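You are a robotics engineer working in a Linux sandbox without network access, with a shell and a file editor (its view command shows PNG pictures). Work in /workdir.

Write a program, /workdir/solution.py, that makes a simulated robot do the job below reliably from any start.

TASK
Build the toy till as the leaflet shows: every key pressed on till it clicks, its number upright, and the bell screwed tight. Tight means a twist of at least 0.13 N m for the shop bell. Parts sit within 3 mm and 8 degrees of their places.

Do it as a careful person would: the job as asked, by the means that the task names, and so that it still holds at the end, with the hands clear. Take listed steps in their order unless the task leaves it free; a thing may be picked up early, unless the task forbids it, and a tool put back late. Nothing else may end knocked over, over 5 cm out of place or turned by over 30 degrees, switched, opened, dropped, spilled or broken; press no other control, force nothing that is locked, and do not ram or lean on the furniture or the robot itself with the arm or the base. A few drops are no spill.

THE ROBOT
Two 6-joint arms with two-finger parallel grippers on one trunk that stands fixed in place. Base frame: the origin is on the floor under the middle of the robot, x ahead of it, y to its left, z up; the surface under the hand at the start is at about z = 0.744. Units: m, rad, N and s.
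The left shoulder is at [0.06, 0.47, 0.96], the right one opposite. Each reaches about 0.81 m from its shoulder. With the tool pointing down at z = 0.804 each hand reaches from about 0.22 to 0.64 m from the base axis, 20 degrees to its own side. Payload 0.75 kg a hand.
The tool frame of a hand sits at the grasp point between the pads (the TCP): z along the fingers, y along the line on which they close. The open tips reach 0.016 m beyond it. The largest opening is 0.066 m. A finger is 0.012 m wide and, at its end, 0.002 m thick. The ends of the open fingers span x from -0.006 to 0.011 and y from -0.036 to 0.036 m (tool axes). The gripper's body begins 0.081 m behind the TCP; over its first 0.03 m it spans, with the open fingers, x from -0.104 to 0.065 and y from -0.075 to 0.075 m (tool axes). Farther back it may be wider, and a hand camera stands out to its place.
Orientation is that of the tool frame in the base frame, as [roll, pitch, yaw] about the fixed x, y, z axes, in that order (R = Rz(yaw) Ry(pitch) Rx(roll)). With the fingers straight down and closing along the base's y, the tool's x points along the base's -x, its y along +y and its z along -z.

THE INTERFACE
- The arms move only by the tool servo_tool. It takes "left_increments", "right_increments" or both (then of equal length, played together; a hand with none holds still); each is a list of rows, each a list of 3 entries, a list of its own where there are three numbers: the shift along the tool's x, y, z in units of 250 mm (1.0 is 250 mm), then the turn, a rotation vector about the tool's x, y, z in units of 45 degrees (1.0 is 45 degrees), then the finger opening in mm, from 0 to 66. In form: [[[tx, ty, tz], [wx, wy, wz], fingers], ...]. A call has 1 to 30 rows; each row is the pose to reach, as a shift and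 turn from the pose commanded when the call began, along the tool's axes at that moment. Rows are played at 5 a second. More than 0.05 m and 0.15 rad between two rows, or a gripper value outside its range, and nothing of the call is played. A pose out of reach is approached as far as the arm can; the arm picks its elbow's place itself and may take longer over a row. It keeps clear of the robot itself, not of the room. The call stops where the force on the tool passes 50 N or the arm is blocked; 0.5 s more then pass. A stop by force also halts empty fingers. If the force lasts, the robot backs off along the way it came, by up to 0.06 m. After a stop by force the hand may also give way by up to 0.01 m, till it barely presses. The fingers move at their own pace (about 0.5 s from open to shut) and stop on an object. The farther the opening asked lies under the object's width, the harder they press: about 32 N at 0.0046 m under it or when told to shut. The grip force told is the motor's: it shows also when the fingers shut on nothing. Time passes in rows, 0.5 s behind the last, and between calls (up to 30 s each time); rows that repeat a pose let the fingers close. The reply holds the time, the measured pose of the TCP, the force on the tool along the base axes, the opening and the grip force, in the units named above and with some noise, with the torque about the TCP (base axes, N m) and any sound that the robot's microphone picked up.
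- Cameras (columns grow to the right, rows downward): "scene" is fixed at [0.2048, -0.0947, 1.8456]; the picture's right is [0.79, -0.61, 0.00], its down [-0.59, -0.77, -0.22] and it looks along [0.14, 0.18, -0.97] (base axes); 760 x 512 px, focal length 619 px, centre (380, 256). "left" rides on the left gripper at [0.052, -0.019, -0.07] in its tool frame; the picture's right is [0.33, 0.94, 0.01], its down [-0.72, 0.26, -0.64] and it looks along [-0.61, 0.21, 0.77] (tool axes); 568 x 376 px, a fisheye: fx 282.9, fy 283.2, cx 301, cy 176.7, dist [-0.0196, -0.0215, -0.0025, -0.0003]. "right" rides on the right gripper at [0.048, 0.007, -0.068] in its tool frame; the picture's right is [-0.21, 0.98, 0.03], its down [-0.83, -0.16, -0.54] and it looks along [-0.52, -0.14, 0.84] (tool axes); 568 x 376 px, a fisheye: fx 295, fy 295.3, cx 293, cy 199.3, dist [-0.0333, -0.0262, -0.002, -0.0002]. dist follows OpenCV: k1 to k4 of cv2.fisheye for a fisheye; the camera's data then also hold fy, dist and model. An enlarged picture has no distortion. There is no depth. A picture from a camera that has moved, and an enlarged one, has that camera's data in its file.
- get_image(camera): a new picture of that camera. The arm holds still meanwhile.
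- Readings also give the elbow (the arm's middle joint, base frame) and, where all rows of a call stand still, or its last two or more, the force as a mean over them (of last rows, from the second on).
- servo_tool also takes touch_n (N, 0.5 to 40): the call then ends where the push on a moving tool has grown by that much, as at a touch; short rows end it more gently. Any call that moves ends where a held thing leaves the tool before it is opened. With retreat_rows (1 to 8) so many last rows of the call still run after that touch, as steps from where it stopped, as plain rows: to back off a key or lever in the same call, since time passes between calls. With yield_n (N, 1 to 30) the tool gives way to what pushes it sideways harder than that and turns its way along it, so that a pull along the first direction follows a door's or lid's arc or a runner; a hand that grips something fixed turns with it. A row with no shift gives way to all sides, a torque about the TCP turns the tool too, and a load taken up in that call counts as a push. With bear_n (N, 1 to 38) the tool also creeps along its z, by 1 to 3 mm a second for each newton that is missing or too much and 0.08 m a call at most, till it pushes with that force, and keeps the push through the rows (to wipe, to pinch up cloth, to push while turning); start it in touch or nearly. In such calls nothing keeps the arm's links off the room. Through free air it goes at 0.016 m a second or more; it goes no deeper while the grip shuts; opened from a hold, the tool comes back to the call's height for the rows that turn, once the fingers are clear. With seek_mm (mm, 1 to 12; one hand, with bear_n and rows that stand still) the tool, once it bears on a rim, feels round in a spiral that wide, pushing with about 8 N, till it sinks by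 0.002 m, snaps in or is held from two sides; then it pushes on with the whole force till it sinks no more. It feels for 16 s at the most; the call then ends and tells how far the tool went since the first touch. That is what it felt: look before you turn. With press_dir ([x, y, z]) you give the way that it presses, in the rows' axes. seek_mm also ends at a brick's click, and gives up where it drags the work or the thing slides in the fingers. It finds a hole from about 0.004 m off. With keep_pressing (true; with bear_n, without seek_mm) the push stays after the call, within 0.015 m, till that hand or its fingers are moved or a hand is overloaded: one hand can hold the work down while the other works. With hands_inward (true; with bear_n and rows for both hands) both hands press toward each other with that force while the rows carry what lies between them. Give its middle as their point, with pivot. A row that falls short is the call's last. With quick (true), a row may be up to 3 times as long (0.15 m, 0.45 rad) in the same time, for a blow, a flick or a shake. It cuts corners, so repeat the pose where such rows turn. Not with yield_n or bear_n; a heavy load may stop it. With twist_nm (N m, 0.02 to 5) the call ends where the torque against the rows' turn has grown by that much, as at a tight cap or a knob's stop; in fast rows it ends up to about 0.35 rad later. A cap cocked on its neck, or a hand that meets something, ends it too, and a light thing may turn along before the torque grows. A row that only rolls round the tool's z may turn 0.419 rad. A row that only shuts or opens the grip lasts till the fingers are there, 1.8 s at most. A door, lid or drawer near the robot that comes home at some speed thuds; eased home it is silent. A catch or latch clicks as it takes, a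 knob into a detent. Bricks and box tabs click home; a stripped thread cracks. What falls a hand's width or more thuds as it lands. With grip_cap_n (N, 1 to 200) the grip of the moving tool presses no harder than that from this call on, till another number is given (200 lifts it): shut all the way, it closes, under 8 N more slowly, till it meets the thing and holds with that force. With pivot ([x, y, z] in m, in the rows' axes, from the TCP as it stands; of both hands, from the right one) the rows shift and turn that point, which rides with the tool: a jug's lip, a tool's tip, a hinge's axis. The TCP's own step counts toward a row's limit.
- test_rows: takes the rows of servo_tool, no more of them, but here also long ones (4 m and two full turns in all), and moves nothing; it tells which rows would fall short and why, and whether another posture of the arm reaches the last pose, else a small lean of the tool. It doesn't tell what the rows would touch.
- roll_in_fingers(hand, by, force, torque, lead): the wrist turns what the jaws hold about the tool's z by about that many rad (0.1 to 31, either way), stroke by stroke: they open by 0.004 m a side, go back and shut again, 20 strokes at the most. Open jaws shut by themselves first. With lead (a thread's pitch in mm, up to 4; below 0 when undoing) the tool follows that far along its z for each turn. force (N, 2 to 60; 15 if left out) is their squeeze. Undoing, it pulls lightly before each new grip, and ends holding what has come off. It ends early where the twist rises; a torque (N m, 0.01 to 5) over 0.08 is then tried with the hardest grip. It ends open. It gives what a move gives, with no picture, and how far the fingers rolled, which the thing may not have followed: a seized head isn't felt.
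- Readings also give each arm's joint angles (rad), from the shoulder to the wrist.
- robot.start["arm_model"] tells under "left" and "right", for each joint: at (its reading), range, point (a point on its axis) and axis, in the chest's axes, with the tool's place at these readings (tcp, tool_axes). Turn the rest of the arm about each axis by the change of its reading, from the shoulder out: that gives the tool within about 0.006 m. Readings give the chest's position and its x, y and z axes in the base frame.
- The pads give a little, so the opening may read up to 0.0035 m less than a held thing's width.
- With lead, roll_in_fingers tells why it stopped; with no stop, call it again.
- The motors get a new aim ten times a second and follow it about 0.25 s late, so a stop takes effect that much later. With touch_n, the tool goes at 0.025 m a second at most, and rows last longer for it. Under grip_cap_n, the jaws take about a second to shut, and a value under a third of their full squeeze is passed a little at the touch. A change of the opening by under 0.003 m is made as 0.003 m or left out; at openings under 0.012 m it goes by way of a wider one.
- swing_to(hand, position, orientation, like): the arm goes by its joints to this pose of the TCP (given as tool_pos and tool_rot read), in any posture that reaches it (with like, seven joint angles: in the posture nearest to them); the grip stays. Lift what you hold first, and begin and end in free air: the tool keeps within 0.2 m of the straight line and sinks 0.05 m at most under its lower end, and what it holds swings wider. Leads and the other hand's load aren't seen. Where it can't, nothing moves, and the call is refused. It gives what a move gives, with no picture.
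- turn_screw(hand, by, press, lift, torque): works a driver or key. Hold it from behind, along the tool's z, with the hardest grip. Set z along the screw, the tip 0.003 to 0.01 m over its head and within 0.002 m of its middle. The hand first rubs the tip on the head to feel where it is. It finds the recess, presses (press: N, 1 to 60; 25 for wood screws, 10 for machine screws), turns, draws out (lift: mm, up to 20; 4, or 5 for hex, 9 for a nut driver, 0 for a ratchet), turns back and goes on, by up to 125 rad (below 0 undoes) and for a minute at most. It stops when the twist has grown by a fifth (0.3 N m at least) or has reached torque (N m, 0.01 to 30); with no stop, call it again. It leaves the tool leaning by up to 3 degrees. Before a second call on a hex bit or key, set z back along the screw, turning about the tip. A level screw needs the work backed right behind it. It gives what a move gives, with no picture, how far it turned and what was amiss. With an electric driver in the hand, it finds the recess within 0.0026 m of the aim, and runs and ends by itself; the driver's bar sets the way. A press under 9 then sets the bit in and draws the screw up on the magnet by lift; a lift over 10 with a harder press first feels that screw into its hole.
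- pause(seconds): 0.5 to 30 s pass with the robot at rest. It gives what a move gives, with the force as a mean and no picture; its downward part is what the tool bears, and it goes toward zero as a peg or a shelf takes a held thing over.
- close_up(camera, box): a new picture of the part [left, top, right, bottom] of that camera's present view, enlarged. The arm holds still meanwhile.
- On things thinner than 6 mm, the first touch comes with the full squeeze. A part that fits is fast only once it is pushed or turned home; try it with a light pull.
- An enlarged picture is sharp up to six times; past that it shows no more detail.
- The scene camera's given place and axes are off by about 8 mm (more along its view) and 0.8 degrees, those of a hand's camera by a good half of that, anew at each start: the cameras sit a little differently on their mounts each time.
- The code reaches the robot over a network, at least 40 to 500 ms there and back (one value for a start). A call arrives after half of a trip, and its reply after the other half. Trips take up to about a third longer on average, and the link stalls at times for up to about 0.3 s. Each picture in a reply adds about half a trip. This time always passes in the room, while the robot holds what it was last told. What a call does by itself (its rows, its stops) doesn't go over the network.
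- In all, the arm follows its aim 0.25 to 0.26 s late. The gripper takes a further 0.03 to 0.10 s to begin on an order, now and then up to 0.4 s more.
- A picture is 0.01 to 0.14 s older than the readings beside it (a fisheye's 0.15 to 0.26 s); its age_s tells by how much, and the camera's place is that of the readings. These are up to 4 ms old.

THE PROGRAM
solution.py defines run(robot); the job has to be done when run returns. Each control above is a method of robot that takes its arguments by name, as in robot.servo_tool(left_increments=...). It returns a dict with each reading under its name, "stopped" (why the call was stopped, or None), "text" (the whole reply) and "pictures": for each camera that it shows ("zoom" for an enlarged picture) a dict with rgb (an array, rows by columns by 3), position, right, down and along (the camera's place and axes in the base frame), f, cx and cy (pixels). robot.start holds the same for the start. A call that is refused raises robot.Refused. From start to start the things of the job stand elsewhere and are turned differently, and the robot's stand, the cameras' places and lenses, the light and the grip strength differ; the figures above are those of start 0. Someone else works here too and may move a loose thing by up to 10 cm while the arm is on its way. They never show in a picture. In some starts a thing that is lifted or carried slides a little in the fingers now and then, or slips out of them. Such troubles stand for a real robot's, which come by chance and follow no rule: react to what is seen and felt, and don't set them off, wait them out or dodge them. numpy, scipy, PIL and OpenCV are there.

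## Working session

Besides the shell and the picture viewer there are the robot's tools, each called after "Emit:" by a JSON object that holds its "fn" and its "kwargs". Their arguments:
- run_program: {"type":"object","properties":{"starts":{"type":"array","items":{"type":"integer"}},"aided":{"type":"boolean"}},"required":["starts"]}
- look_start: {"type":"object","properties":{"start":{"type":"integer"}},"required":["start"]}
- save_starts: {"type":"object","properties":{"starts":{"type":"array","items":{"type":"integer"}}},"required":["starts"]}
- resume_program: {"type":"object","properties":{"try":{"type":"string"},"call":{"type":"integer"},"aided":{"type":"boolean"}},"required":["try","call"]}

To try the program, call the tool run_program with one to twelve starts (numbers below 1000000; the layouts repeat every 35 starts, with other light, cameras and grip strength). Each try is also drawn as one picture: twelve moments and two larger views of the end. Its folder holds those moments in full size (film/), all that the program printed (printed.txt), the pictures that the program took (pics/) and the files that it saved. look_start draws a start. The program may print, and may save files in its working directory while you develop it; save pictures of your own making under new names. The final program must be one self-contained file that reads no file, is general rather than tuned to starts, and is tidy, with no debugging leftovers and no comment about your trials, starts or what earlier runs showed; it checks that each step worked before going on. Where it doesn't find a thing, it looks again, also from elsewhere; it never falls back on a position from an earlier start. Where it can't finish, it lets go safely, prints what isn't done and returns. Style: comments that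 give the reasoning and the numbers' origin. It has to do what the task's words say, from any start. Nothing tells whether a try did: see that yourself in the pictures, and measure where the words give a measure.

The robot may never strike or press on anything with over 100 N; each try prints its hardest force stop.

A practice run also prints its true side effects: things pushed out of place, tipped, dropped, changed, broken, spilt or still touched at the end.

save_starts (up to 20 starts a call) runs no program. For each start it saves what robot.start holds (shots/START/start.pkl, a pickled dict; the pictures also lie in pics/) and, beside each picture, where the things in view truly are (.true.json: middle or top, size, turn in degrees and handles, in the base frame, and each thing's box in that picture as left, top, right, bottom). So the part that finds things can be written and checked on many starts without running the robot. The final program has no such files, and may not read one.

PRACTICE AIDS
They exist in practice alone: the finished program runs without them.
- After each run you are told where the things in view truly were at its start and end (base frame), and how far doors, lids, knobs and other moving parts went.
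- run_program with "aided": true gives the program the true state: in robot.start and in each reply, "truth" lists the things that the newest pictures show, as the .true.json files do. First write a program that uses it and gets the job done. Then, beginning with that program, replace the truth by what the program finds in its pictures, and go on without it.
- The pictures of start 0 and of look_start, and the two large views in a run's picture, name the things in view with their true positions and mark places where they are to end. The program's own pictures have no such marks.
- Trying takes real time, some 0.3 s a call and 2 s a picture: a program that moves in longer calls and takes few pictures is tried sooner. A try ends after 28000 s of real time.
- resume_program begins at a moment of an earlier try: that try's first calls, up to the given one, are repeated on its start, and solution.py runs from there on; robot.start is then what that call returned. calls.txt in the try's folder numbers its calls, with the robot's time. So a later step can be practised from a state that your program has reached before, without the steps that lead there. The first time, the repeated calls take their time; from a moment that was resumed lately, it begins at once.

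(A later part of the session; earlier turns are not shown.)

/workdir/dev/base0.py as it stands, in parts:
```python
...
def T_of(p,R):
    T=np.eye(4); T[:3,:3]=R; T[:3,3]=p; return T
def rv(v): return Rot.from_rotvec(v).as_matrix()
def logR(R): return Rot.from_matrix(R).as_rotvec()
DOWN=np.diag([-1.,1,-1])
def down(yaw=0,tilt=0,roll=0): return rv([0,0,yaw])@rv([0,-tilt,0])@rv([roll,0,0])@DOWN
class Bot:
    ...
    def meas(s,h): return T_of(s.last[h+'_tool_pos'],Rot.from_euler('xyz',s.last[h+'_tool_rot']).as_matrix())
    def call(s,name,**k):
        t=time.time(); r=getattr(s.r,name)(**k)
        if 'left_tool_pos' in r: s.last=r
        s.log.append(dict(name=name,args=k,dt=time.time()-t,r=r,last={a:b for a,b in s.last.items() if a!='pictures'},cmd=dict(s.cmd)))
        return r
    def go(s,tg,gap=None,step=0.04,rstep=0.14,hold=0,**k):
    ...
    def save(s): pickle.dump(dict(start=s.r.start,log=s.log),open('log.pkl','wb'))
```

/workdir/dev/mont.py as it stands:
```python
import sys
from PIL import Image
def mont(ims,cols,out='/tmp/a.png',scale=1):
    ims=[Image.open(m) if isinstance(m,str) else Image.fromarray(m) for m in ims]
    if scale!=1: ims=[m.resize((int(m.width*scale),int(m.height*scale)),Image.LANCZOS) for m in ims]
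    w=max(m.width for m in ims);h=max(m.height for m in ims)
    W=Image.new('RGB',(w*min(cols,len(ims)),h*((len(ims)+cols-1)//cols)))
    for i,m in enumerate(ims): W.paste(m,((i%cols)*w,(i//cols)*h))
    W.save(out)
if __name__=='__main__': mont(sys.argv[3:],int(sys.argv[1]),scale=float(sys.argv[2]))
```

View /tmp/a.png

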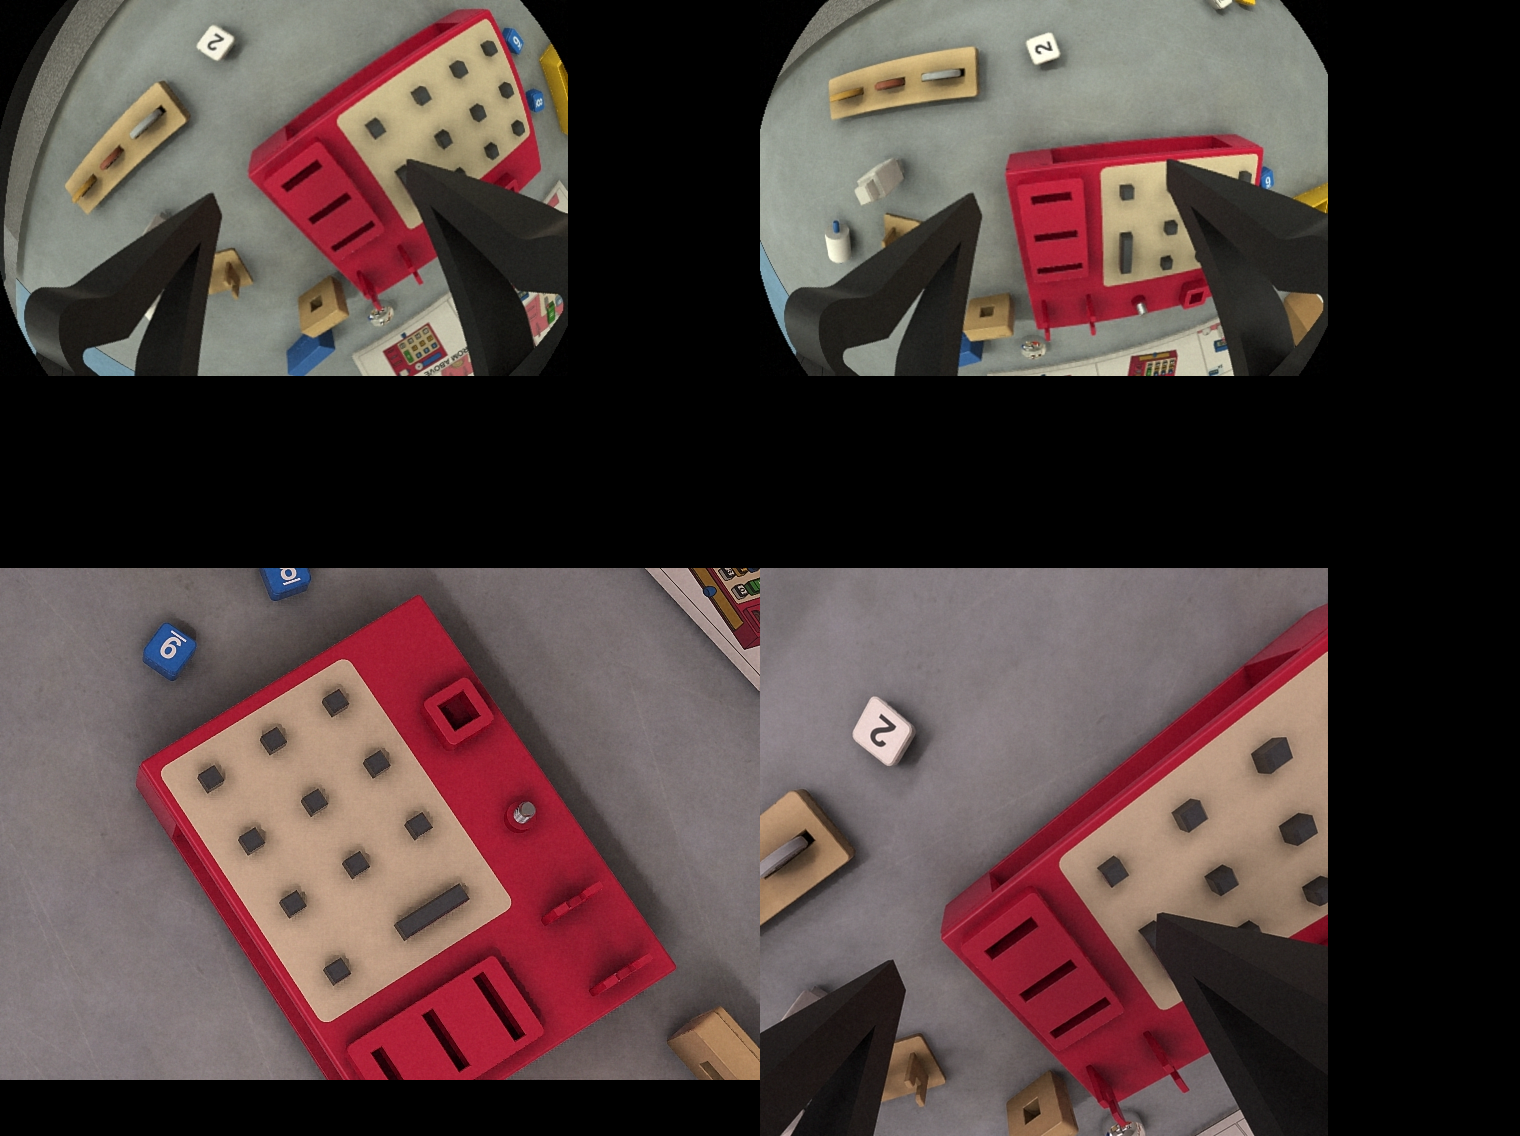

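```bash
cd /workdir; cat >> dev/base0.py <<'EOF'
SG={'left':np.array([-1,1,1,-1,1,-1.]),'right':np.ones(6)}
SH={'left':np.array([.06,.47,.96]),'right':np.array([.06,-.47,.96])}
def Rz(a): c,s=np.cos(a),np.sin(a); return np.array([[c,-s,0],[s,c,0],[0,0,1]])
def Ry(a): c,s=np.cos(a),np.sin(a); return np.array([[c,0,s],[0,1,0],[-s,0,c]])
def fk(h,q):
    R=Rz(q[0])@Ry(q[1]); p=SH[h]+R@[.05955,0,.3]; R=R@Ry(q[2]); p=p+R@[0,0,.3]
    R=R@Rz(q[3])@Ry(q[4])@Rz(q[5]); return T_of(p+R@[0,0,.1997],R)
def ik(h,T):
    w=T[:3,3]-.1997*T[:3,2]-SH[h]; a=np.hypot(.05955,.3); b=.3; d=np.linalg.norm(w)
    if d>0.598: return None
    q0=np.arctan2(w[1],w[0]); be=np.arctan2(.05955,.3)
    q1=np.arctan2(np.hypot(w[0],w[1]),w[2])-np.arccos((a*a+d*d-b*b)/(2*a*d))-be
    q2=np.pi-np.arccos((a*a+b*b-d*d)/(2*a*b))+be
    M=(Rz(q0)@Ry(q1+q2)).T@T[:3,:3]
    q=np.array([q0,q1,q2,np.arctan2(M[1,2],M[0,2]),np.arccos(M[2,2]),np.arctan2(M[2,1],-M[2,0])])
    if q[4]>2.15 or q[4]<0.35 or abs(q[5])>2.95 or abs(q[3])>1.5 or q[2]>2.9: return None
    return q
def project(p,X):
    X=np.atleast_2d(X)-p['position']; x,y,z=X@p['right'],X@p['down'],X@p['along']
    if 'dist' in p:
        r=np.hypot(x,y)+1e-12; t=np.arctan2(r,z); k=p['dist']; td=t*(1+k[0]*t**2+k[1]*t**4+k[2]*t**6+k[3]*t**8)
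        return np.c_[p['cx']+p['f']*td*x/r,p['cy']+p['fy']*td*y/r]
    return np.c_[p['cx']+p['f']*x/z,p['cy']+p['f']*y/z]
def camT(p): return T_of(p['position'],Rot.from_matrix(np.c_[p['right'],p['down'],p['along']]).as_matrix())
def jgo(b,h,T,gap=None,lift=0.0):
    q0=ik(h,b.cmd[h]); q1=ik(h,T)
    for n in range(1,200):
        P=[fk(h,q0+(q1-q0)*i/n) for i in range(n+1)]
        for i,A in enumerate(P): A[2,3]+=lift*np.sin(np.pi*i/n)
        if all(np.linalg.norm(A[:3,3]-B[:3,3])<0.048 and np.linalg.norm(logR(A[:3,:3].T@B[:3,:3]))<0.3 for A,B in zip(P,P[1:])): break
    P=P[1:]
    if gap is not None: b.gap[h]=gap
    while P:
        C,P=P[:10],P[10:]; I=np.linalg.inv(b.cmd[h])
        rows=[[list((I@A)[:3,3]/.25),list(logR((I@A)[:3,:3])/(np.pi/4)),b.gap[h]] for A in C]
        if not P: rows+=rows[-1:]*2
        b.cmd[h]=C[-1]; r=b.call('servo_tool',quick=True,**{h+'_increments':rows})
        if r['stopped']: print('STOP',r['stopped'])
def Tcam(b,h):
    s=b.r.start; return np.linalg.inv(T_of(s[h+'_tool_pos'],Rot.from_euler('xyz',s[h+'_tool_rot']).as_matrix()))@camT(s['pictures'][h])
def zoom(b,cam,X,rad,tag):
    p=dict(b.r.start['pictures'][cam]); H,W=p['rgb'].shape[:2]
    if cam!='scene':
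        C=b.meas(cam)@Tcam(b,cam); p.update(position=C[:3,3],right=C[:3,0],down=C[:3,1],along=C[:3,2])
    u=project(p,X)[0]; r=p['f']*np.arctan(rad/np.linalg.norm(X-p['position']))
    ry=r if cam!='scene' else r*512/760
    box=[int(max(0,u[0]-r)),int(max(0,u[1]-ry)),int(min(W,u[0]+r)),int(min(H,u[1]+ry))]
    try: b.call('close_up',camera=cam,box=box); b.log[-1]['tag']=tag
    except b.r.Refused as e: print('refused',e)
def view(b,h,X,d,R):
    v=np.array([-.2,0,1]); v/=np.linalg.norm(v)
    return T_of(X-R@(Tcam(b,h)[:3,3]+d*v),R)
EOF
cat dev/base0.py > solution.py; cat >> solution.py <<'EOF'
def run(robot):
    b=Bot(robot); rng=np.random.default_rng(0); t0=time.time(); print(time.ctime())
    tr={t['name']:t for t in robot.start['truth']}
    z0=tr['till body']['foot_top_z'][0]
    park={h:fk(h,[s*1.2,-0.3,1.9,0,1.5,0]) for h,s in(('left',1),('right',-1))}
    try:
        for h in park: jgo(b,h,park[h])
        b.call('get_image',camera='scene')
        for x in(0.33,0.6):
            for y in(-0.45,-0.15,0.15,0.45): zoom(b,'scene',np.array([x,y,z0]),0.27,'tile')
        for n in('till body','cash insert'): zoom(b,'scene',np.array(tr[n]['centre']),0.19,n)
        till=np.array(tr['till body']['centre'])
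        for h in('right','left'):
            L=[]
            while len(L)<18:
                a=ik(h,b.cmd[h]); R=Rz(np.arctan2(*(till-SH[h])[[1,0]]))@rv([rng.uniform(-.4,.4),rng.uniform(-.8,.1),0])@Rz(rng.uniform(-2.9,2.9))@DOWN
                T=view(b,h,till,rng.uniform(0.17,0.33),R); q=ik(h,T)
                if q is not None and T[2,3]>z0+0.13 and T[0,3]<till[0]+0.02: L.append((q[5],T))
            for _,T in sorted(L,key=lambda a:a[0]):
                jgo(b,h,T); zoom(b,h,till,0.15,'till body')
            names={'left':['cash insert','number one key','number seven key'],'right':['display post','price display','paper roll','brown play coin']}[h]
            for n in names:
                X=np.array(tr[n]['centre'])
                for k,(yaw,tilt) in enumerate(((-1.2,.4),(0,0),(0,.5),(1.2,.4))):
                    R=down(np.arctan2(*(X-SH[h])[[1,0]])+yaw,tilt)
                    T=view(b,h,X,0.22 if n=='cash insert' else 0.19,R)
                    if ik(h,T) is None: continue
                    jgo(b,h,T,lift=0.03*(k==0)); zoom(b,h,X,{'cash insert':0.12,'brown play coin':0.09,'price display':0.07}.get(n,0.05),n)
            jgo(b,h,fk(h,[0,0.1,1.9,0,1.14,0]))
            for g in(66,44,21,0):
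                b.go({h:b.cmd[h]},gap=g,hold=2); b.call('get_image',camera=h); b.log[-1]['tag']='fingers'
                zoom(b,h,b.meas(h)[:3,3],0.05,'fingers')
            jgo(b,h,park[h],gap=66)
    finally: b.save(); print(time.ctime())
EOF
```

```text
(no output)
```

Emit:
{"fn": "run_program", "kwargs": {"starts": [0,12], "aided": true}}

```text
start 0: the program ran to its end; ended at 229 s after 164 calls; force stops 0; side effects: none; picture: runs/005_start0/film.png
truly, at the start (base frame, m): till body middle [0.477, -0.036, 0.783], turned -96.0 degrees; cash insert middle [0.574, 0.24, 0.761], turned 91.0 degrees; display post middle [0.369, -0.244, 0.777], turned -176.0 degrees; price display middle [0.609, -0.28, 0.764], turned 108.0 degrees; paper roll middle [0.424, -0.354, 0.76], turned -29.0 degrees; gold play coin middle [0.287, -0.262, 0.765], turned 78.0 degrees; silver play coin middle [0.306, -0.17, 0.763], turned 78.0 degrees; brown play coin middle [0.296, -0.217, 0.761], turned 78.0 degrees; number five key middle [0.258, 0.12, 0.752], turned -4.0 degrees; number seven key middle [0.455, 0.44, 0.752], turned -7.0 degrees; number two key middle [0.307, -0.091, 0.752], turned -172.0 degrees; number nine key middle [0.463, 0.124, 0.752], turned 106.0 degrees; number one key middle [0.343, 0.463, 0.752], turned -174.0 degrees; number zero key middle [0.267, 0.08, 0.752], turned 30.0 degrees; number eight key middle [0.536, 0.121, 0.752], turned -18.0 degrees; number three key middle [0.327, 0.374, 0.752], turned -28.0 degrees
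truly, at the end (base frame, m): till body middle [0.477, -0.036, 0.783], turned -96.0 degrees; cash insert middle [0.574, 0.24, 0.761], turned 91.0 degrees; display post middle [0.369, -0.244, 0.777], turned -176.0 degrees; price display middle [0.543, -0.315, 0.764], turned 112.0 degrees; paper roll middle [0.424, -0.354, 0.76], turned -29.0 degrees; gold play coin middle [0.287, -0.262, 0.765], turned 78.0 degrees; silver play coin middle [0.306, -0.17, 0.763], turned 78.0 degrees; brown play coin middle [0.296, -0.217, 0.761], turned 78.0 degrees; number five key middle [0.258, 0.12, 0.752], turned -4.0 degrees; number seven key middle [0.455, 0.44, 0.752], turned -7.0 degrees; number two key middle [0.307, -0.091, 0.752], turned -172.0 degrees; number nine key middle [0.463, 0.124, 0.752], turned 106.0 degrees; number one key middle [0.343, 0.463, 0.752], turned -174.0 degrees; number zero key middle [0.267, 0.08, 0.752], turned 30.0 degrees; number eight key middle [0.536, 0.121, 0.752], turned -18.0 degrees; number three key middle [0.327, 0.374, 0.752], turned -28.0 degrees
Mon Jan  4 09:31:05 2027
Mon Jan  4 09:33:36 2027

start 12: the program ran to its end; ended at 167 s after 176 calls; force stops 0; side effects: none; picture: runs/005_start12/film.png
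truly, at the start (base frame, m): till body middle [0.493, -0.055, 0.784], turned -97.0 degrees; cash insert middle [0.433, 0.225, 0.761], turned -175.0 degrees; display post middle [0.229, -0.197, 0.778], turned 17.0 degrees; price display middle [0.541, -0.34, 0.764], turned 121.0 degrees; paper roll middle [0.248, 0.033, 0.76], turned -176.0 degrees; gold play coin middle [0.309, -0.261, 0.765], turned 83.0 degrees; silver play coin middle [0.297, -0.359, 0.763], turned 83.0 degrees; brown play coin middle [0.303, -0.311, 0.761], turned -94.0 degrees; number five key middle [0.344, 0.081, 0.751], turned 13.0 degrees; number seven key middle [0.569, 0.233, 0.751], turned -13.0 degrees; number two key middle [0.334, -0.072, 0.751], turned -170.0 degrees; number nine key middle [0.605, 0.307, 0.751], turned -159.0 degrees; number one key middle [0.238, -0.025, 0.751], turned -144.0 degrees; number zero key middle [0.229, -0.101, 0.751], turned 171.0 degrees; number eight key middle [0.338, 0.36, 0.751], turned -91.0 degrees; number three key middle [0.418, 0.108, 0.751], turned -32.0 degrees
truly, at the end (base frame, m): till body middle [0.493, -0.055, 0.784], turned -97.0 degrees; cash insert middle [0.433, 0.225, 0.761], turned -175.0 degrees; display post middle [0.229, -0.197, 0.778], turned 17.0 degrees; price display middle [0.541, -0.34, 0.764], turned 121.0 degrees; paper roll middle [0.248, 0.033, 0.76], turned -176.0 degrees; gold play coin middle [0.309, -0.261, 0.765], turned 83.0 degrees; silver play coin middle [0.297, -0.359, 0.763], turned 83.0 degrees; brown play coin middle [0.303, -0.311, 0.761], turned -94.0 degrees; number five key middle [0.344, 0.081, 0.751], turned 13.0 degrees; number seven key middle [0.569, 0.233, 0.751], turned -13.0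 degrees; number two key middle [0.334, -0.072, 0.751], turned -170.0 degrees; number nine key middle [0.605, 0.307, 0.751], turned -159.0 degrees; number one key middle [0.238, -0.025, 0.751], turned -144.0 degrees; number zero key middle [0.229, -0.101, 0.751], turned 171.0 degrees; number eight key middle [0.338, 0.36, 0.751], turned -91.0 degrees; number three key middle [0.418, 0.108, 0.751], turned -32.0 degrees
Mon Jan  4 09:31:00 2027
Mon Jan  4 09:33:09 2027
```

```bash
cd /workdir; ls runs; cat runs/00[5-9]*/printed.txt
```

```text
002_start18
004_start0
005_start0
005_start12
Mon Jan  4 09:31:05 2027
Mon Jan  4 09:33:36 2027
Mon Jan  4 09:31:00 2027
Mon Jan  4 09:33:09 2027
```

```bash
cd /workdir; cat > dev/ld.py <<'EOF'
import sys; sys.path.insert(0,'/workdir/dev')
import pickle, numpy as np, cv2
from mont import mont
def pics(run):
    d=pickle.load(open(f'/workdir/runs/{run}/log.pkl','rb')); out=[]
    for l in d['log']:
        for c,p in l['r'].get('pictures',{}).items():
            p=dict(p); p['tag']=l.get('tag'); p['cam']=l['args'].get('camera'); p['last']=l['last']; out.append(p)
    return d,out
EOF
python3 -c "
import sys; sys.path.insert(0,'dev')
from ld import *
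for r in ('005_start0','005_start12'):
  d,P=pics(r)
  print(' '.join(f\"{i}:{p['cam'][0]}{str(p['tag'])[:8]}\" for i,p in enumerate(P)))
L=[p['rgb'][::-1,::-1] for p in P if p['cam']=='right' and p['tag'] in('display post','price display','paper roll','brown play coin')]
mont([L[i] for i in (0,2,4,6,8,10,11,13)],4,scale=0.8)
"
```

```text
0:sNone 1:stile 2:stile 3:stile 4:stile 5:stile 6:stile 7:stile 8:stile 9:still bod 10:scash ins 11:rtill bod 12:rtill bod 13:rtill bod 14:rtill bod 15:rtill bod 16:rtill bod 17:rtill bod 18:rtill bod 19:rtill bod 20:rtill bod 21:rtill bod 22:rtill bod 23:rtill bod 24:rtill bod 25:rtill bod 26:rtill bod 27:rtill bod 28:rtill bod 29:rdisplay  30:rdisplay  31:rdisplay  32:rprice di 33:rprice di 34:rprice di 35:rpaper ro 36:rpaper ro 37:rpaper ro 38:rbrown pl 39:rbrown pl 40:rbrown pl 41:rfingers 42:rfingers 43:rfingers 44:rfingers 45:rfingers 46:rfingers 47:rfingers 48:rfingers 49:ltill bod 50:ltill bod 51:ltill bod 52:ltill bod 53:ltill bod 54:ltill bod 55:ltill bod 56:ltill bod 57:ltill bod 58:ltill bod 59:ltill bod 60:ltill bod 61:ltill bod 62:ltill bod 63:ltill bod 64:ltill bod 65:ltill bod 66:ltill bod 67:lcash ins 68:lcash ins 69:lcash ins 70:lcash ins 71:lnumber o 72:lnumber o 73:lnumber o 74:lnumber s 75:lnumber s 76:lnumber s 77:lfingers 78:lfingers 79:lfingers 80:lfingers 81:lfingers 82:lfingers 83:lfingers 84:lfingers
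0:sNone 1:stile 2:stile 3:stile 4:stile 5:stile 6:stile 7:stile 8:stile 9:still bod 10:scash ins 11:rtill bod 12:rtill bod 13:rtill bod 14:rtill bod 15:rtill bod 16:rtill bod 17:rtill bod 18:rtill bod 19:rtill bod 20:rtill bod 21:rtill bod 22:rtill bod 23:rtill bod 24:rtill bod 25:rtill bod 26:rtill bod 27:rtill bod 28:rtill bod 29:rdisplay  30:rdisplay  31:rdisplay  32:rprice di 33:rprice di 34:rprice di 35:rprice di 36:rpaper ro 37:rpaper ro 38:rpaper ro 39:rpaper ro 40:rbrown pl 41:rbrown pl 42:rbrown pl 43:rfingers 44:rfingers 45:rfingers 46:rfingers 47:rfingers 48:rfingers 49:rfingers 50:rfingers 51:ltill bod 52:ltill bod 53:ltill bod 54:ltill bod 55:ltill bod 56:ltill bod 57:ltill bod 58:ltill bod 59:ltill bod 60:ltill bod 61:ltill bod 62:ltill bod 63:ltill bod 64:ltill bod 65:ltill bod 66:ltill bod 67:ltill bod 68:ltill bod 69:lcash ins 70:lcash ins 71:lcash ins 72:lcash ins 73:lnumber o 74:lnumber o 75:lnumber o 76:lnumber o 77:lnumber s 78:lnumber s 79:lnumber s 80:lnumber s 81:lfingers 82:lfingers 83:lfingers 84:lfingers 85:lfingers 86:lfingers 87:lfingers 88:lfingers
```

View /tmp/a.png

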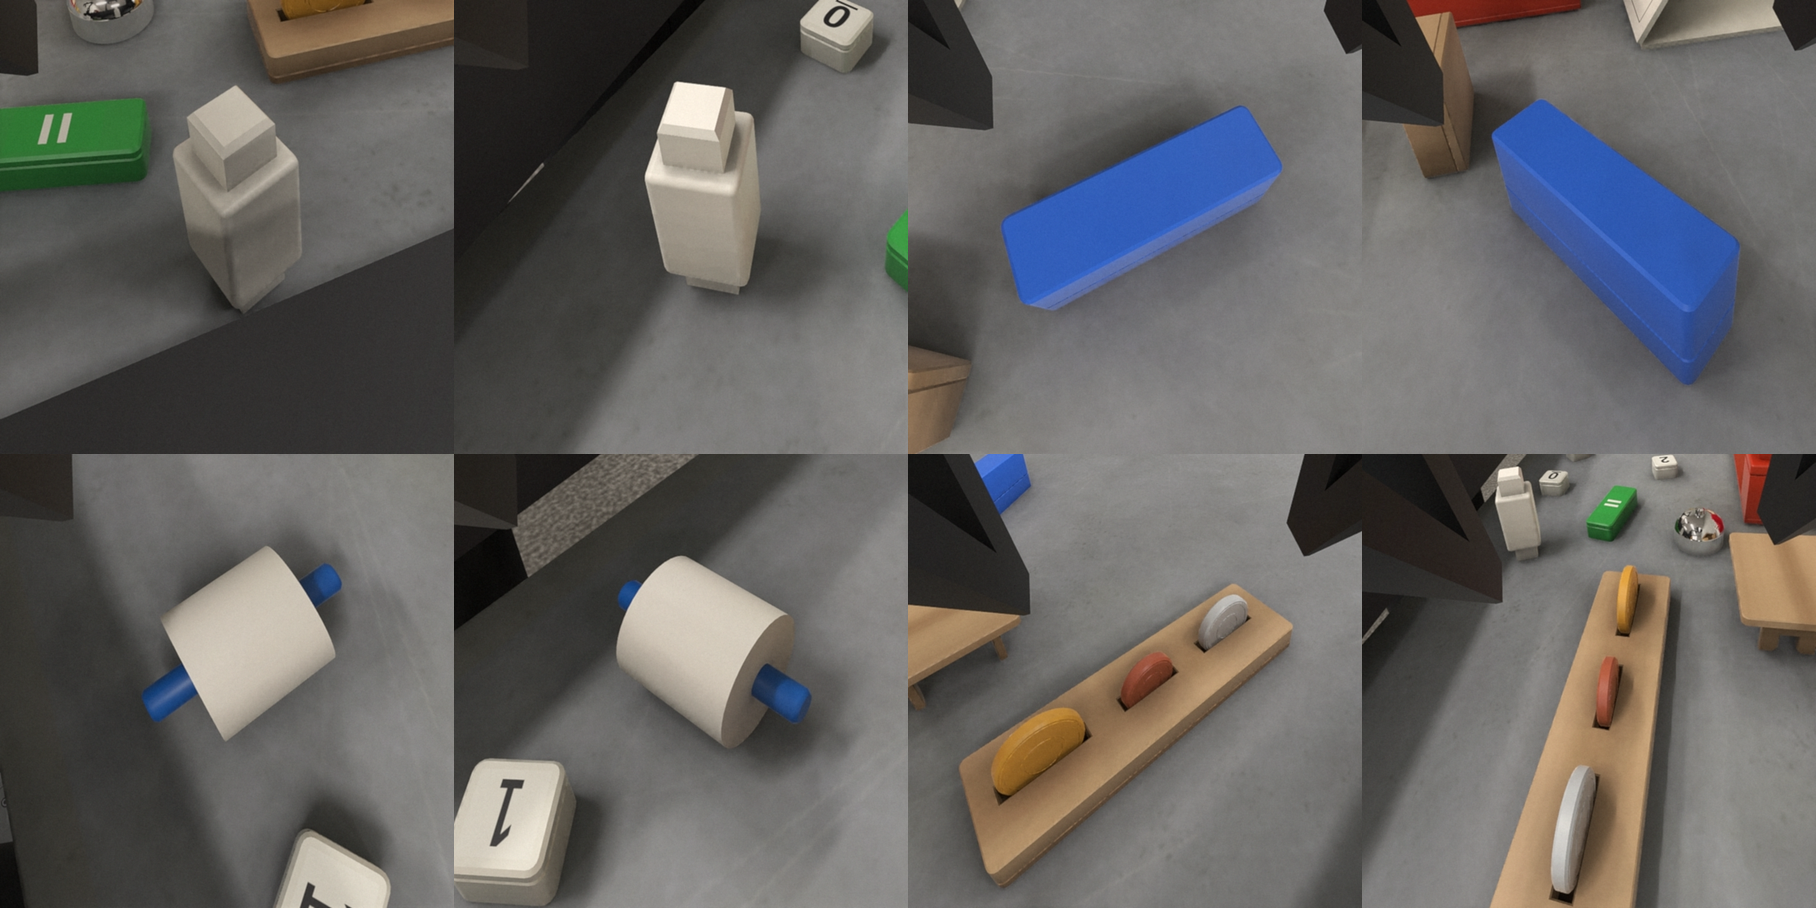

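```bash
cd /workdir; python3 -c "
import sys; sys.path.insert(0,'dev')
from ld import *
d,P=pics('005_start12')
mont([P[i]['rgb'][::-1,::-1] for i in (44,48,50,86,69,72,75,78)],4,scale=0.8)
for i in (44,46,48,50,82,84,86,88): print(P[i]['last'][P[i]['cam']+'_finger_gap'],end=' ')
mont([P[i]['rgb'][::-1,::-1] for i in list(range(11,29,2))+list(range(51,69,2))],6,out='/tmp/b.png',scale=0.5)
"
```

```text
0.066 0.044 0.021 0.0 0.066 0.044 0.021 0.0 
```

View /tmp/a.png

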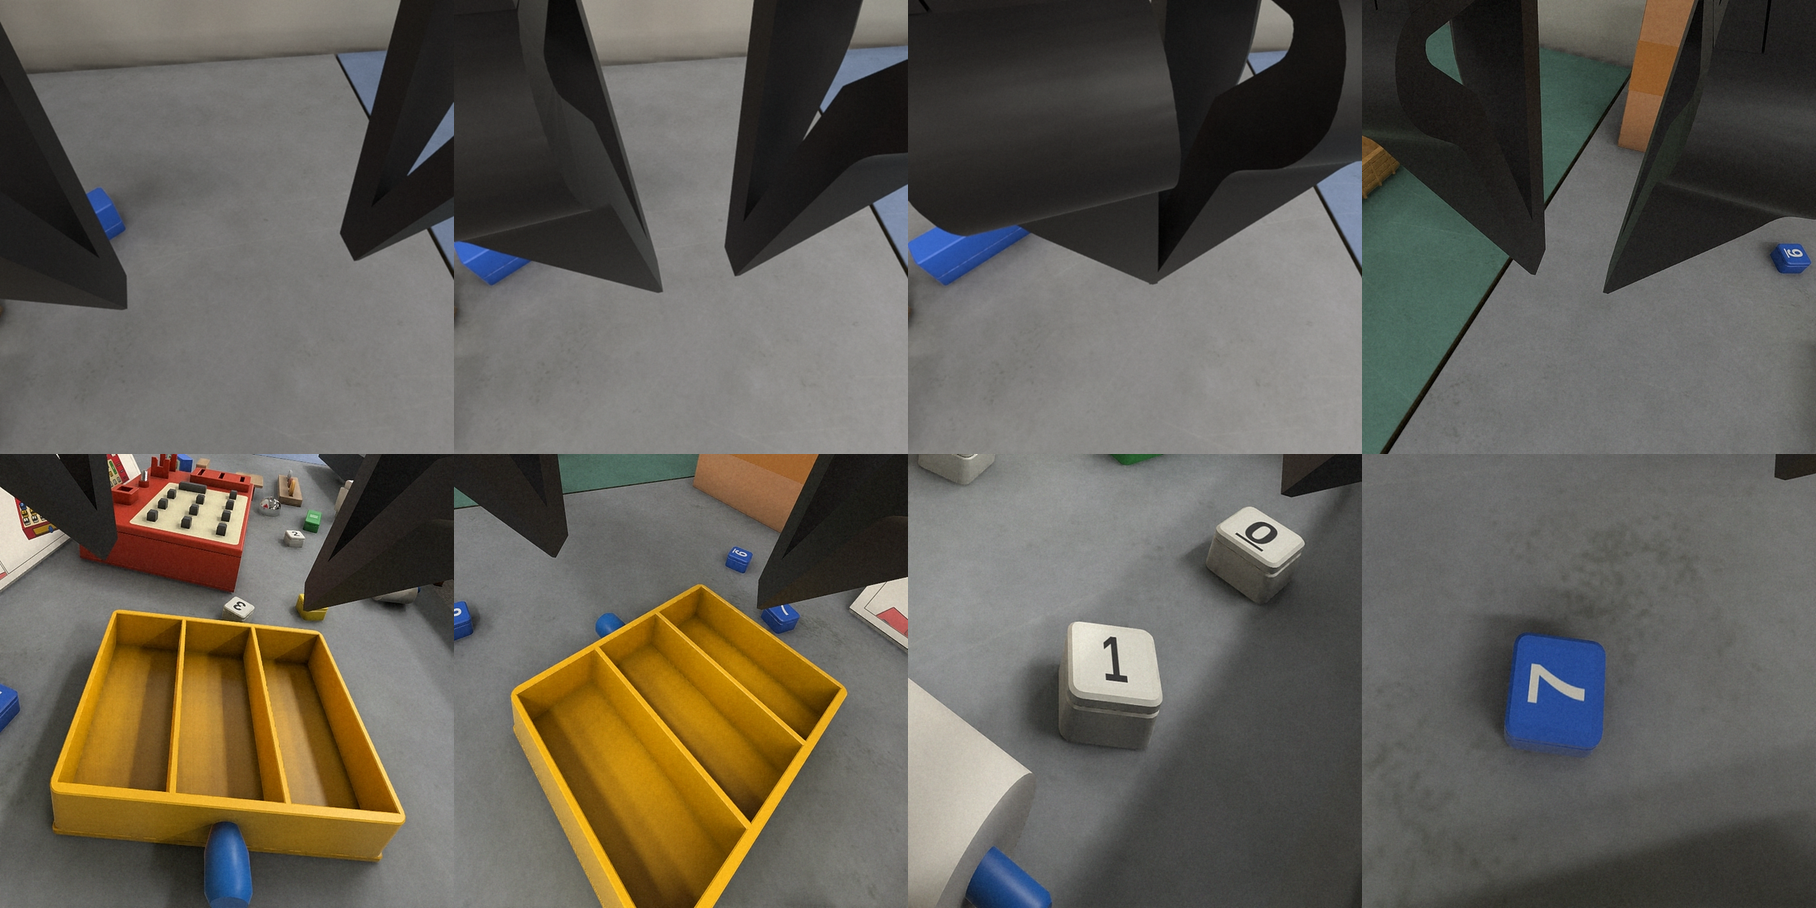

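View /tmp/b.png

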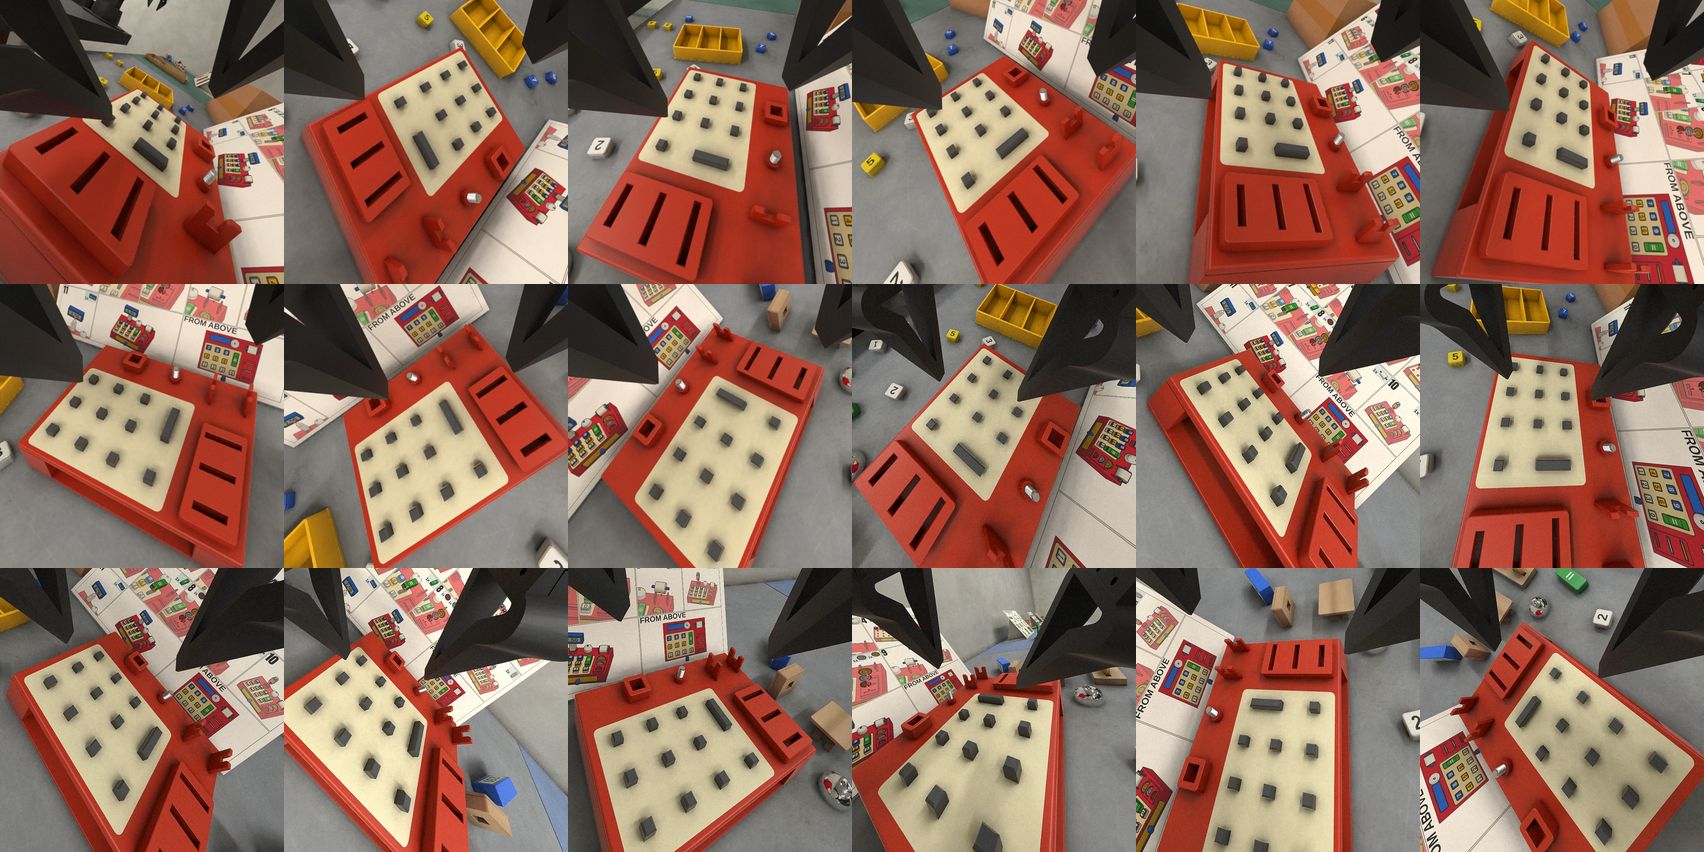

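```bash
cd /workdir; cat > /tmp/t.py <<'EOF'
import sys; sys.path.insert(0,'dev')
from ld import *; from base0 import *
d,P=pics('005_start0'); p=P[9]; t=d['start']['truth'][0]
s=t['size'][0]/0.22; T=T_of([*t['centre'][:2],t['foot_top_z'][0]],Rz(np.radians(t['yaw'])))
k=4.5
gx,gy=np.meshgrid(np.arange(-135*k,135*k)/k,-np.arange(-105*k,105*k)/k)
def rect(T,z):
    X=np.c_[gx.ravel(),gy.ravel(),np.full(gx.size,z)]*1e-3*s@T[:3,:3].T+T[:3,3]
    u=project(p,X).astype(np.float32).reshape(*gx.shape,2)
    return cv2.remap(p['rgb'],u[...,0],u[...,1],cv2.INTER_CUBIC)
im=rect(T,48).astype(float)
m=((im[...,0]-im[...,1])/(im[...,0]+im[...,1]+5)>0.4).astype(np.uint8)
c=max(cv2.findContours(m,0,1)[0],key=cv2.contourArea); r=cv2.minAreaRect(c); print(r,np.array(r[1])/k)
x,y,w,h=cv2.boundingRect(c)
T=T@T_of([(r[0][0]/k-135)*1e-3,(105-y/k-82.5)*1e-3,0],np.eye(3))
im=np.clip(rect(T,48)*1.4,0,255).astype(np.uint8)
for v in range(-120,121,20):
    cv2.line(im,(int((v+135)*k),0),(int((v+135)*k),2000),(0,255,255),1); cv2.putText(im,str(v),(int((v+135)*k),15),0,0.5,(255,255,255))
    cv2.line(im,(0,int((105-v)*k)),(2000,int((105-v)*k)),(0,255,255),1); cv2.putText(im,str(v),(0,int((105-v)*k)),0,0.5,(255,255,255))
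mont([im],1)
EOF
python3 /tmp/t.py
```

```text
((568.9995727539062, 526.918701171875), (765.4649658203125, 985.3189086914062), 89.72586059570312) [170.10332574 218.95975749]
```

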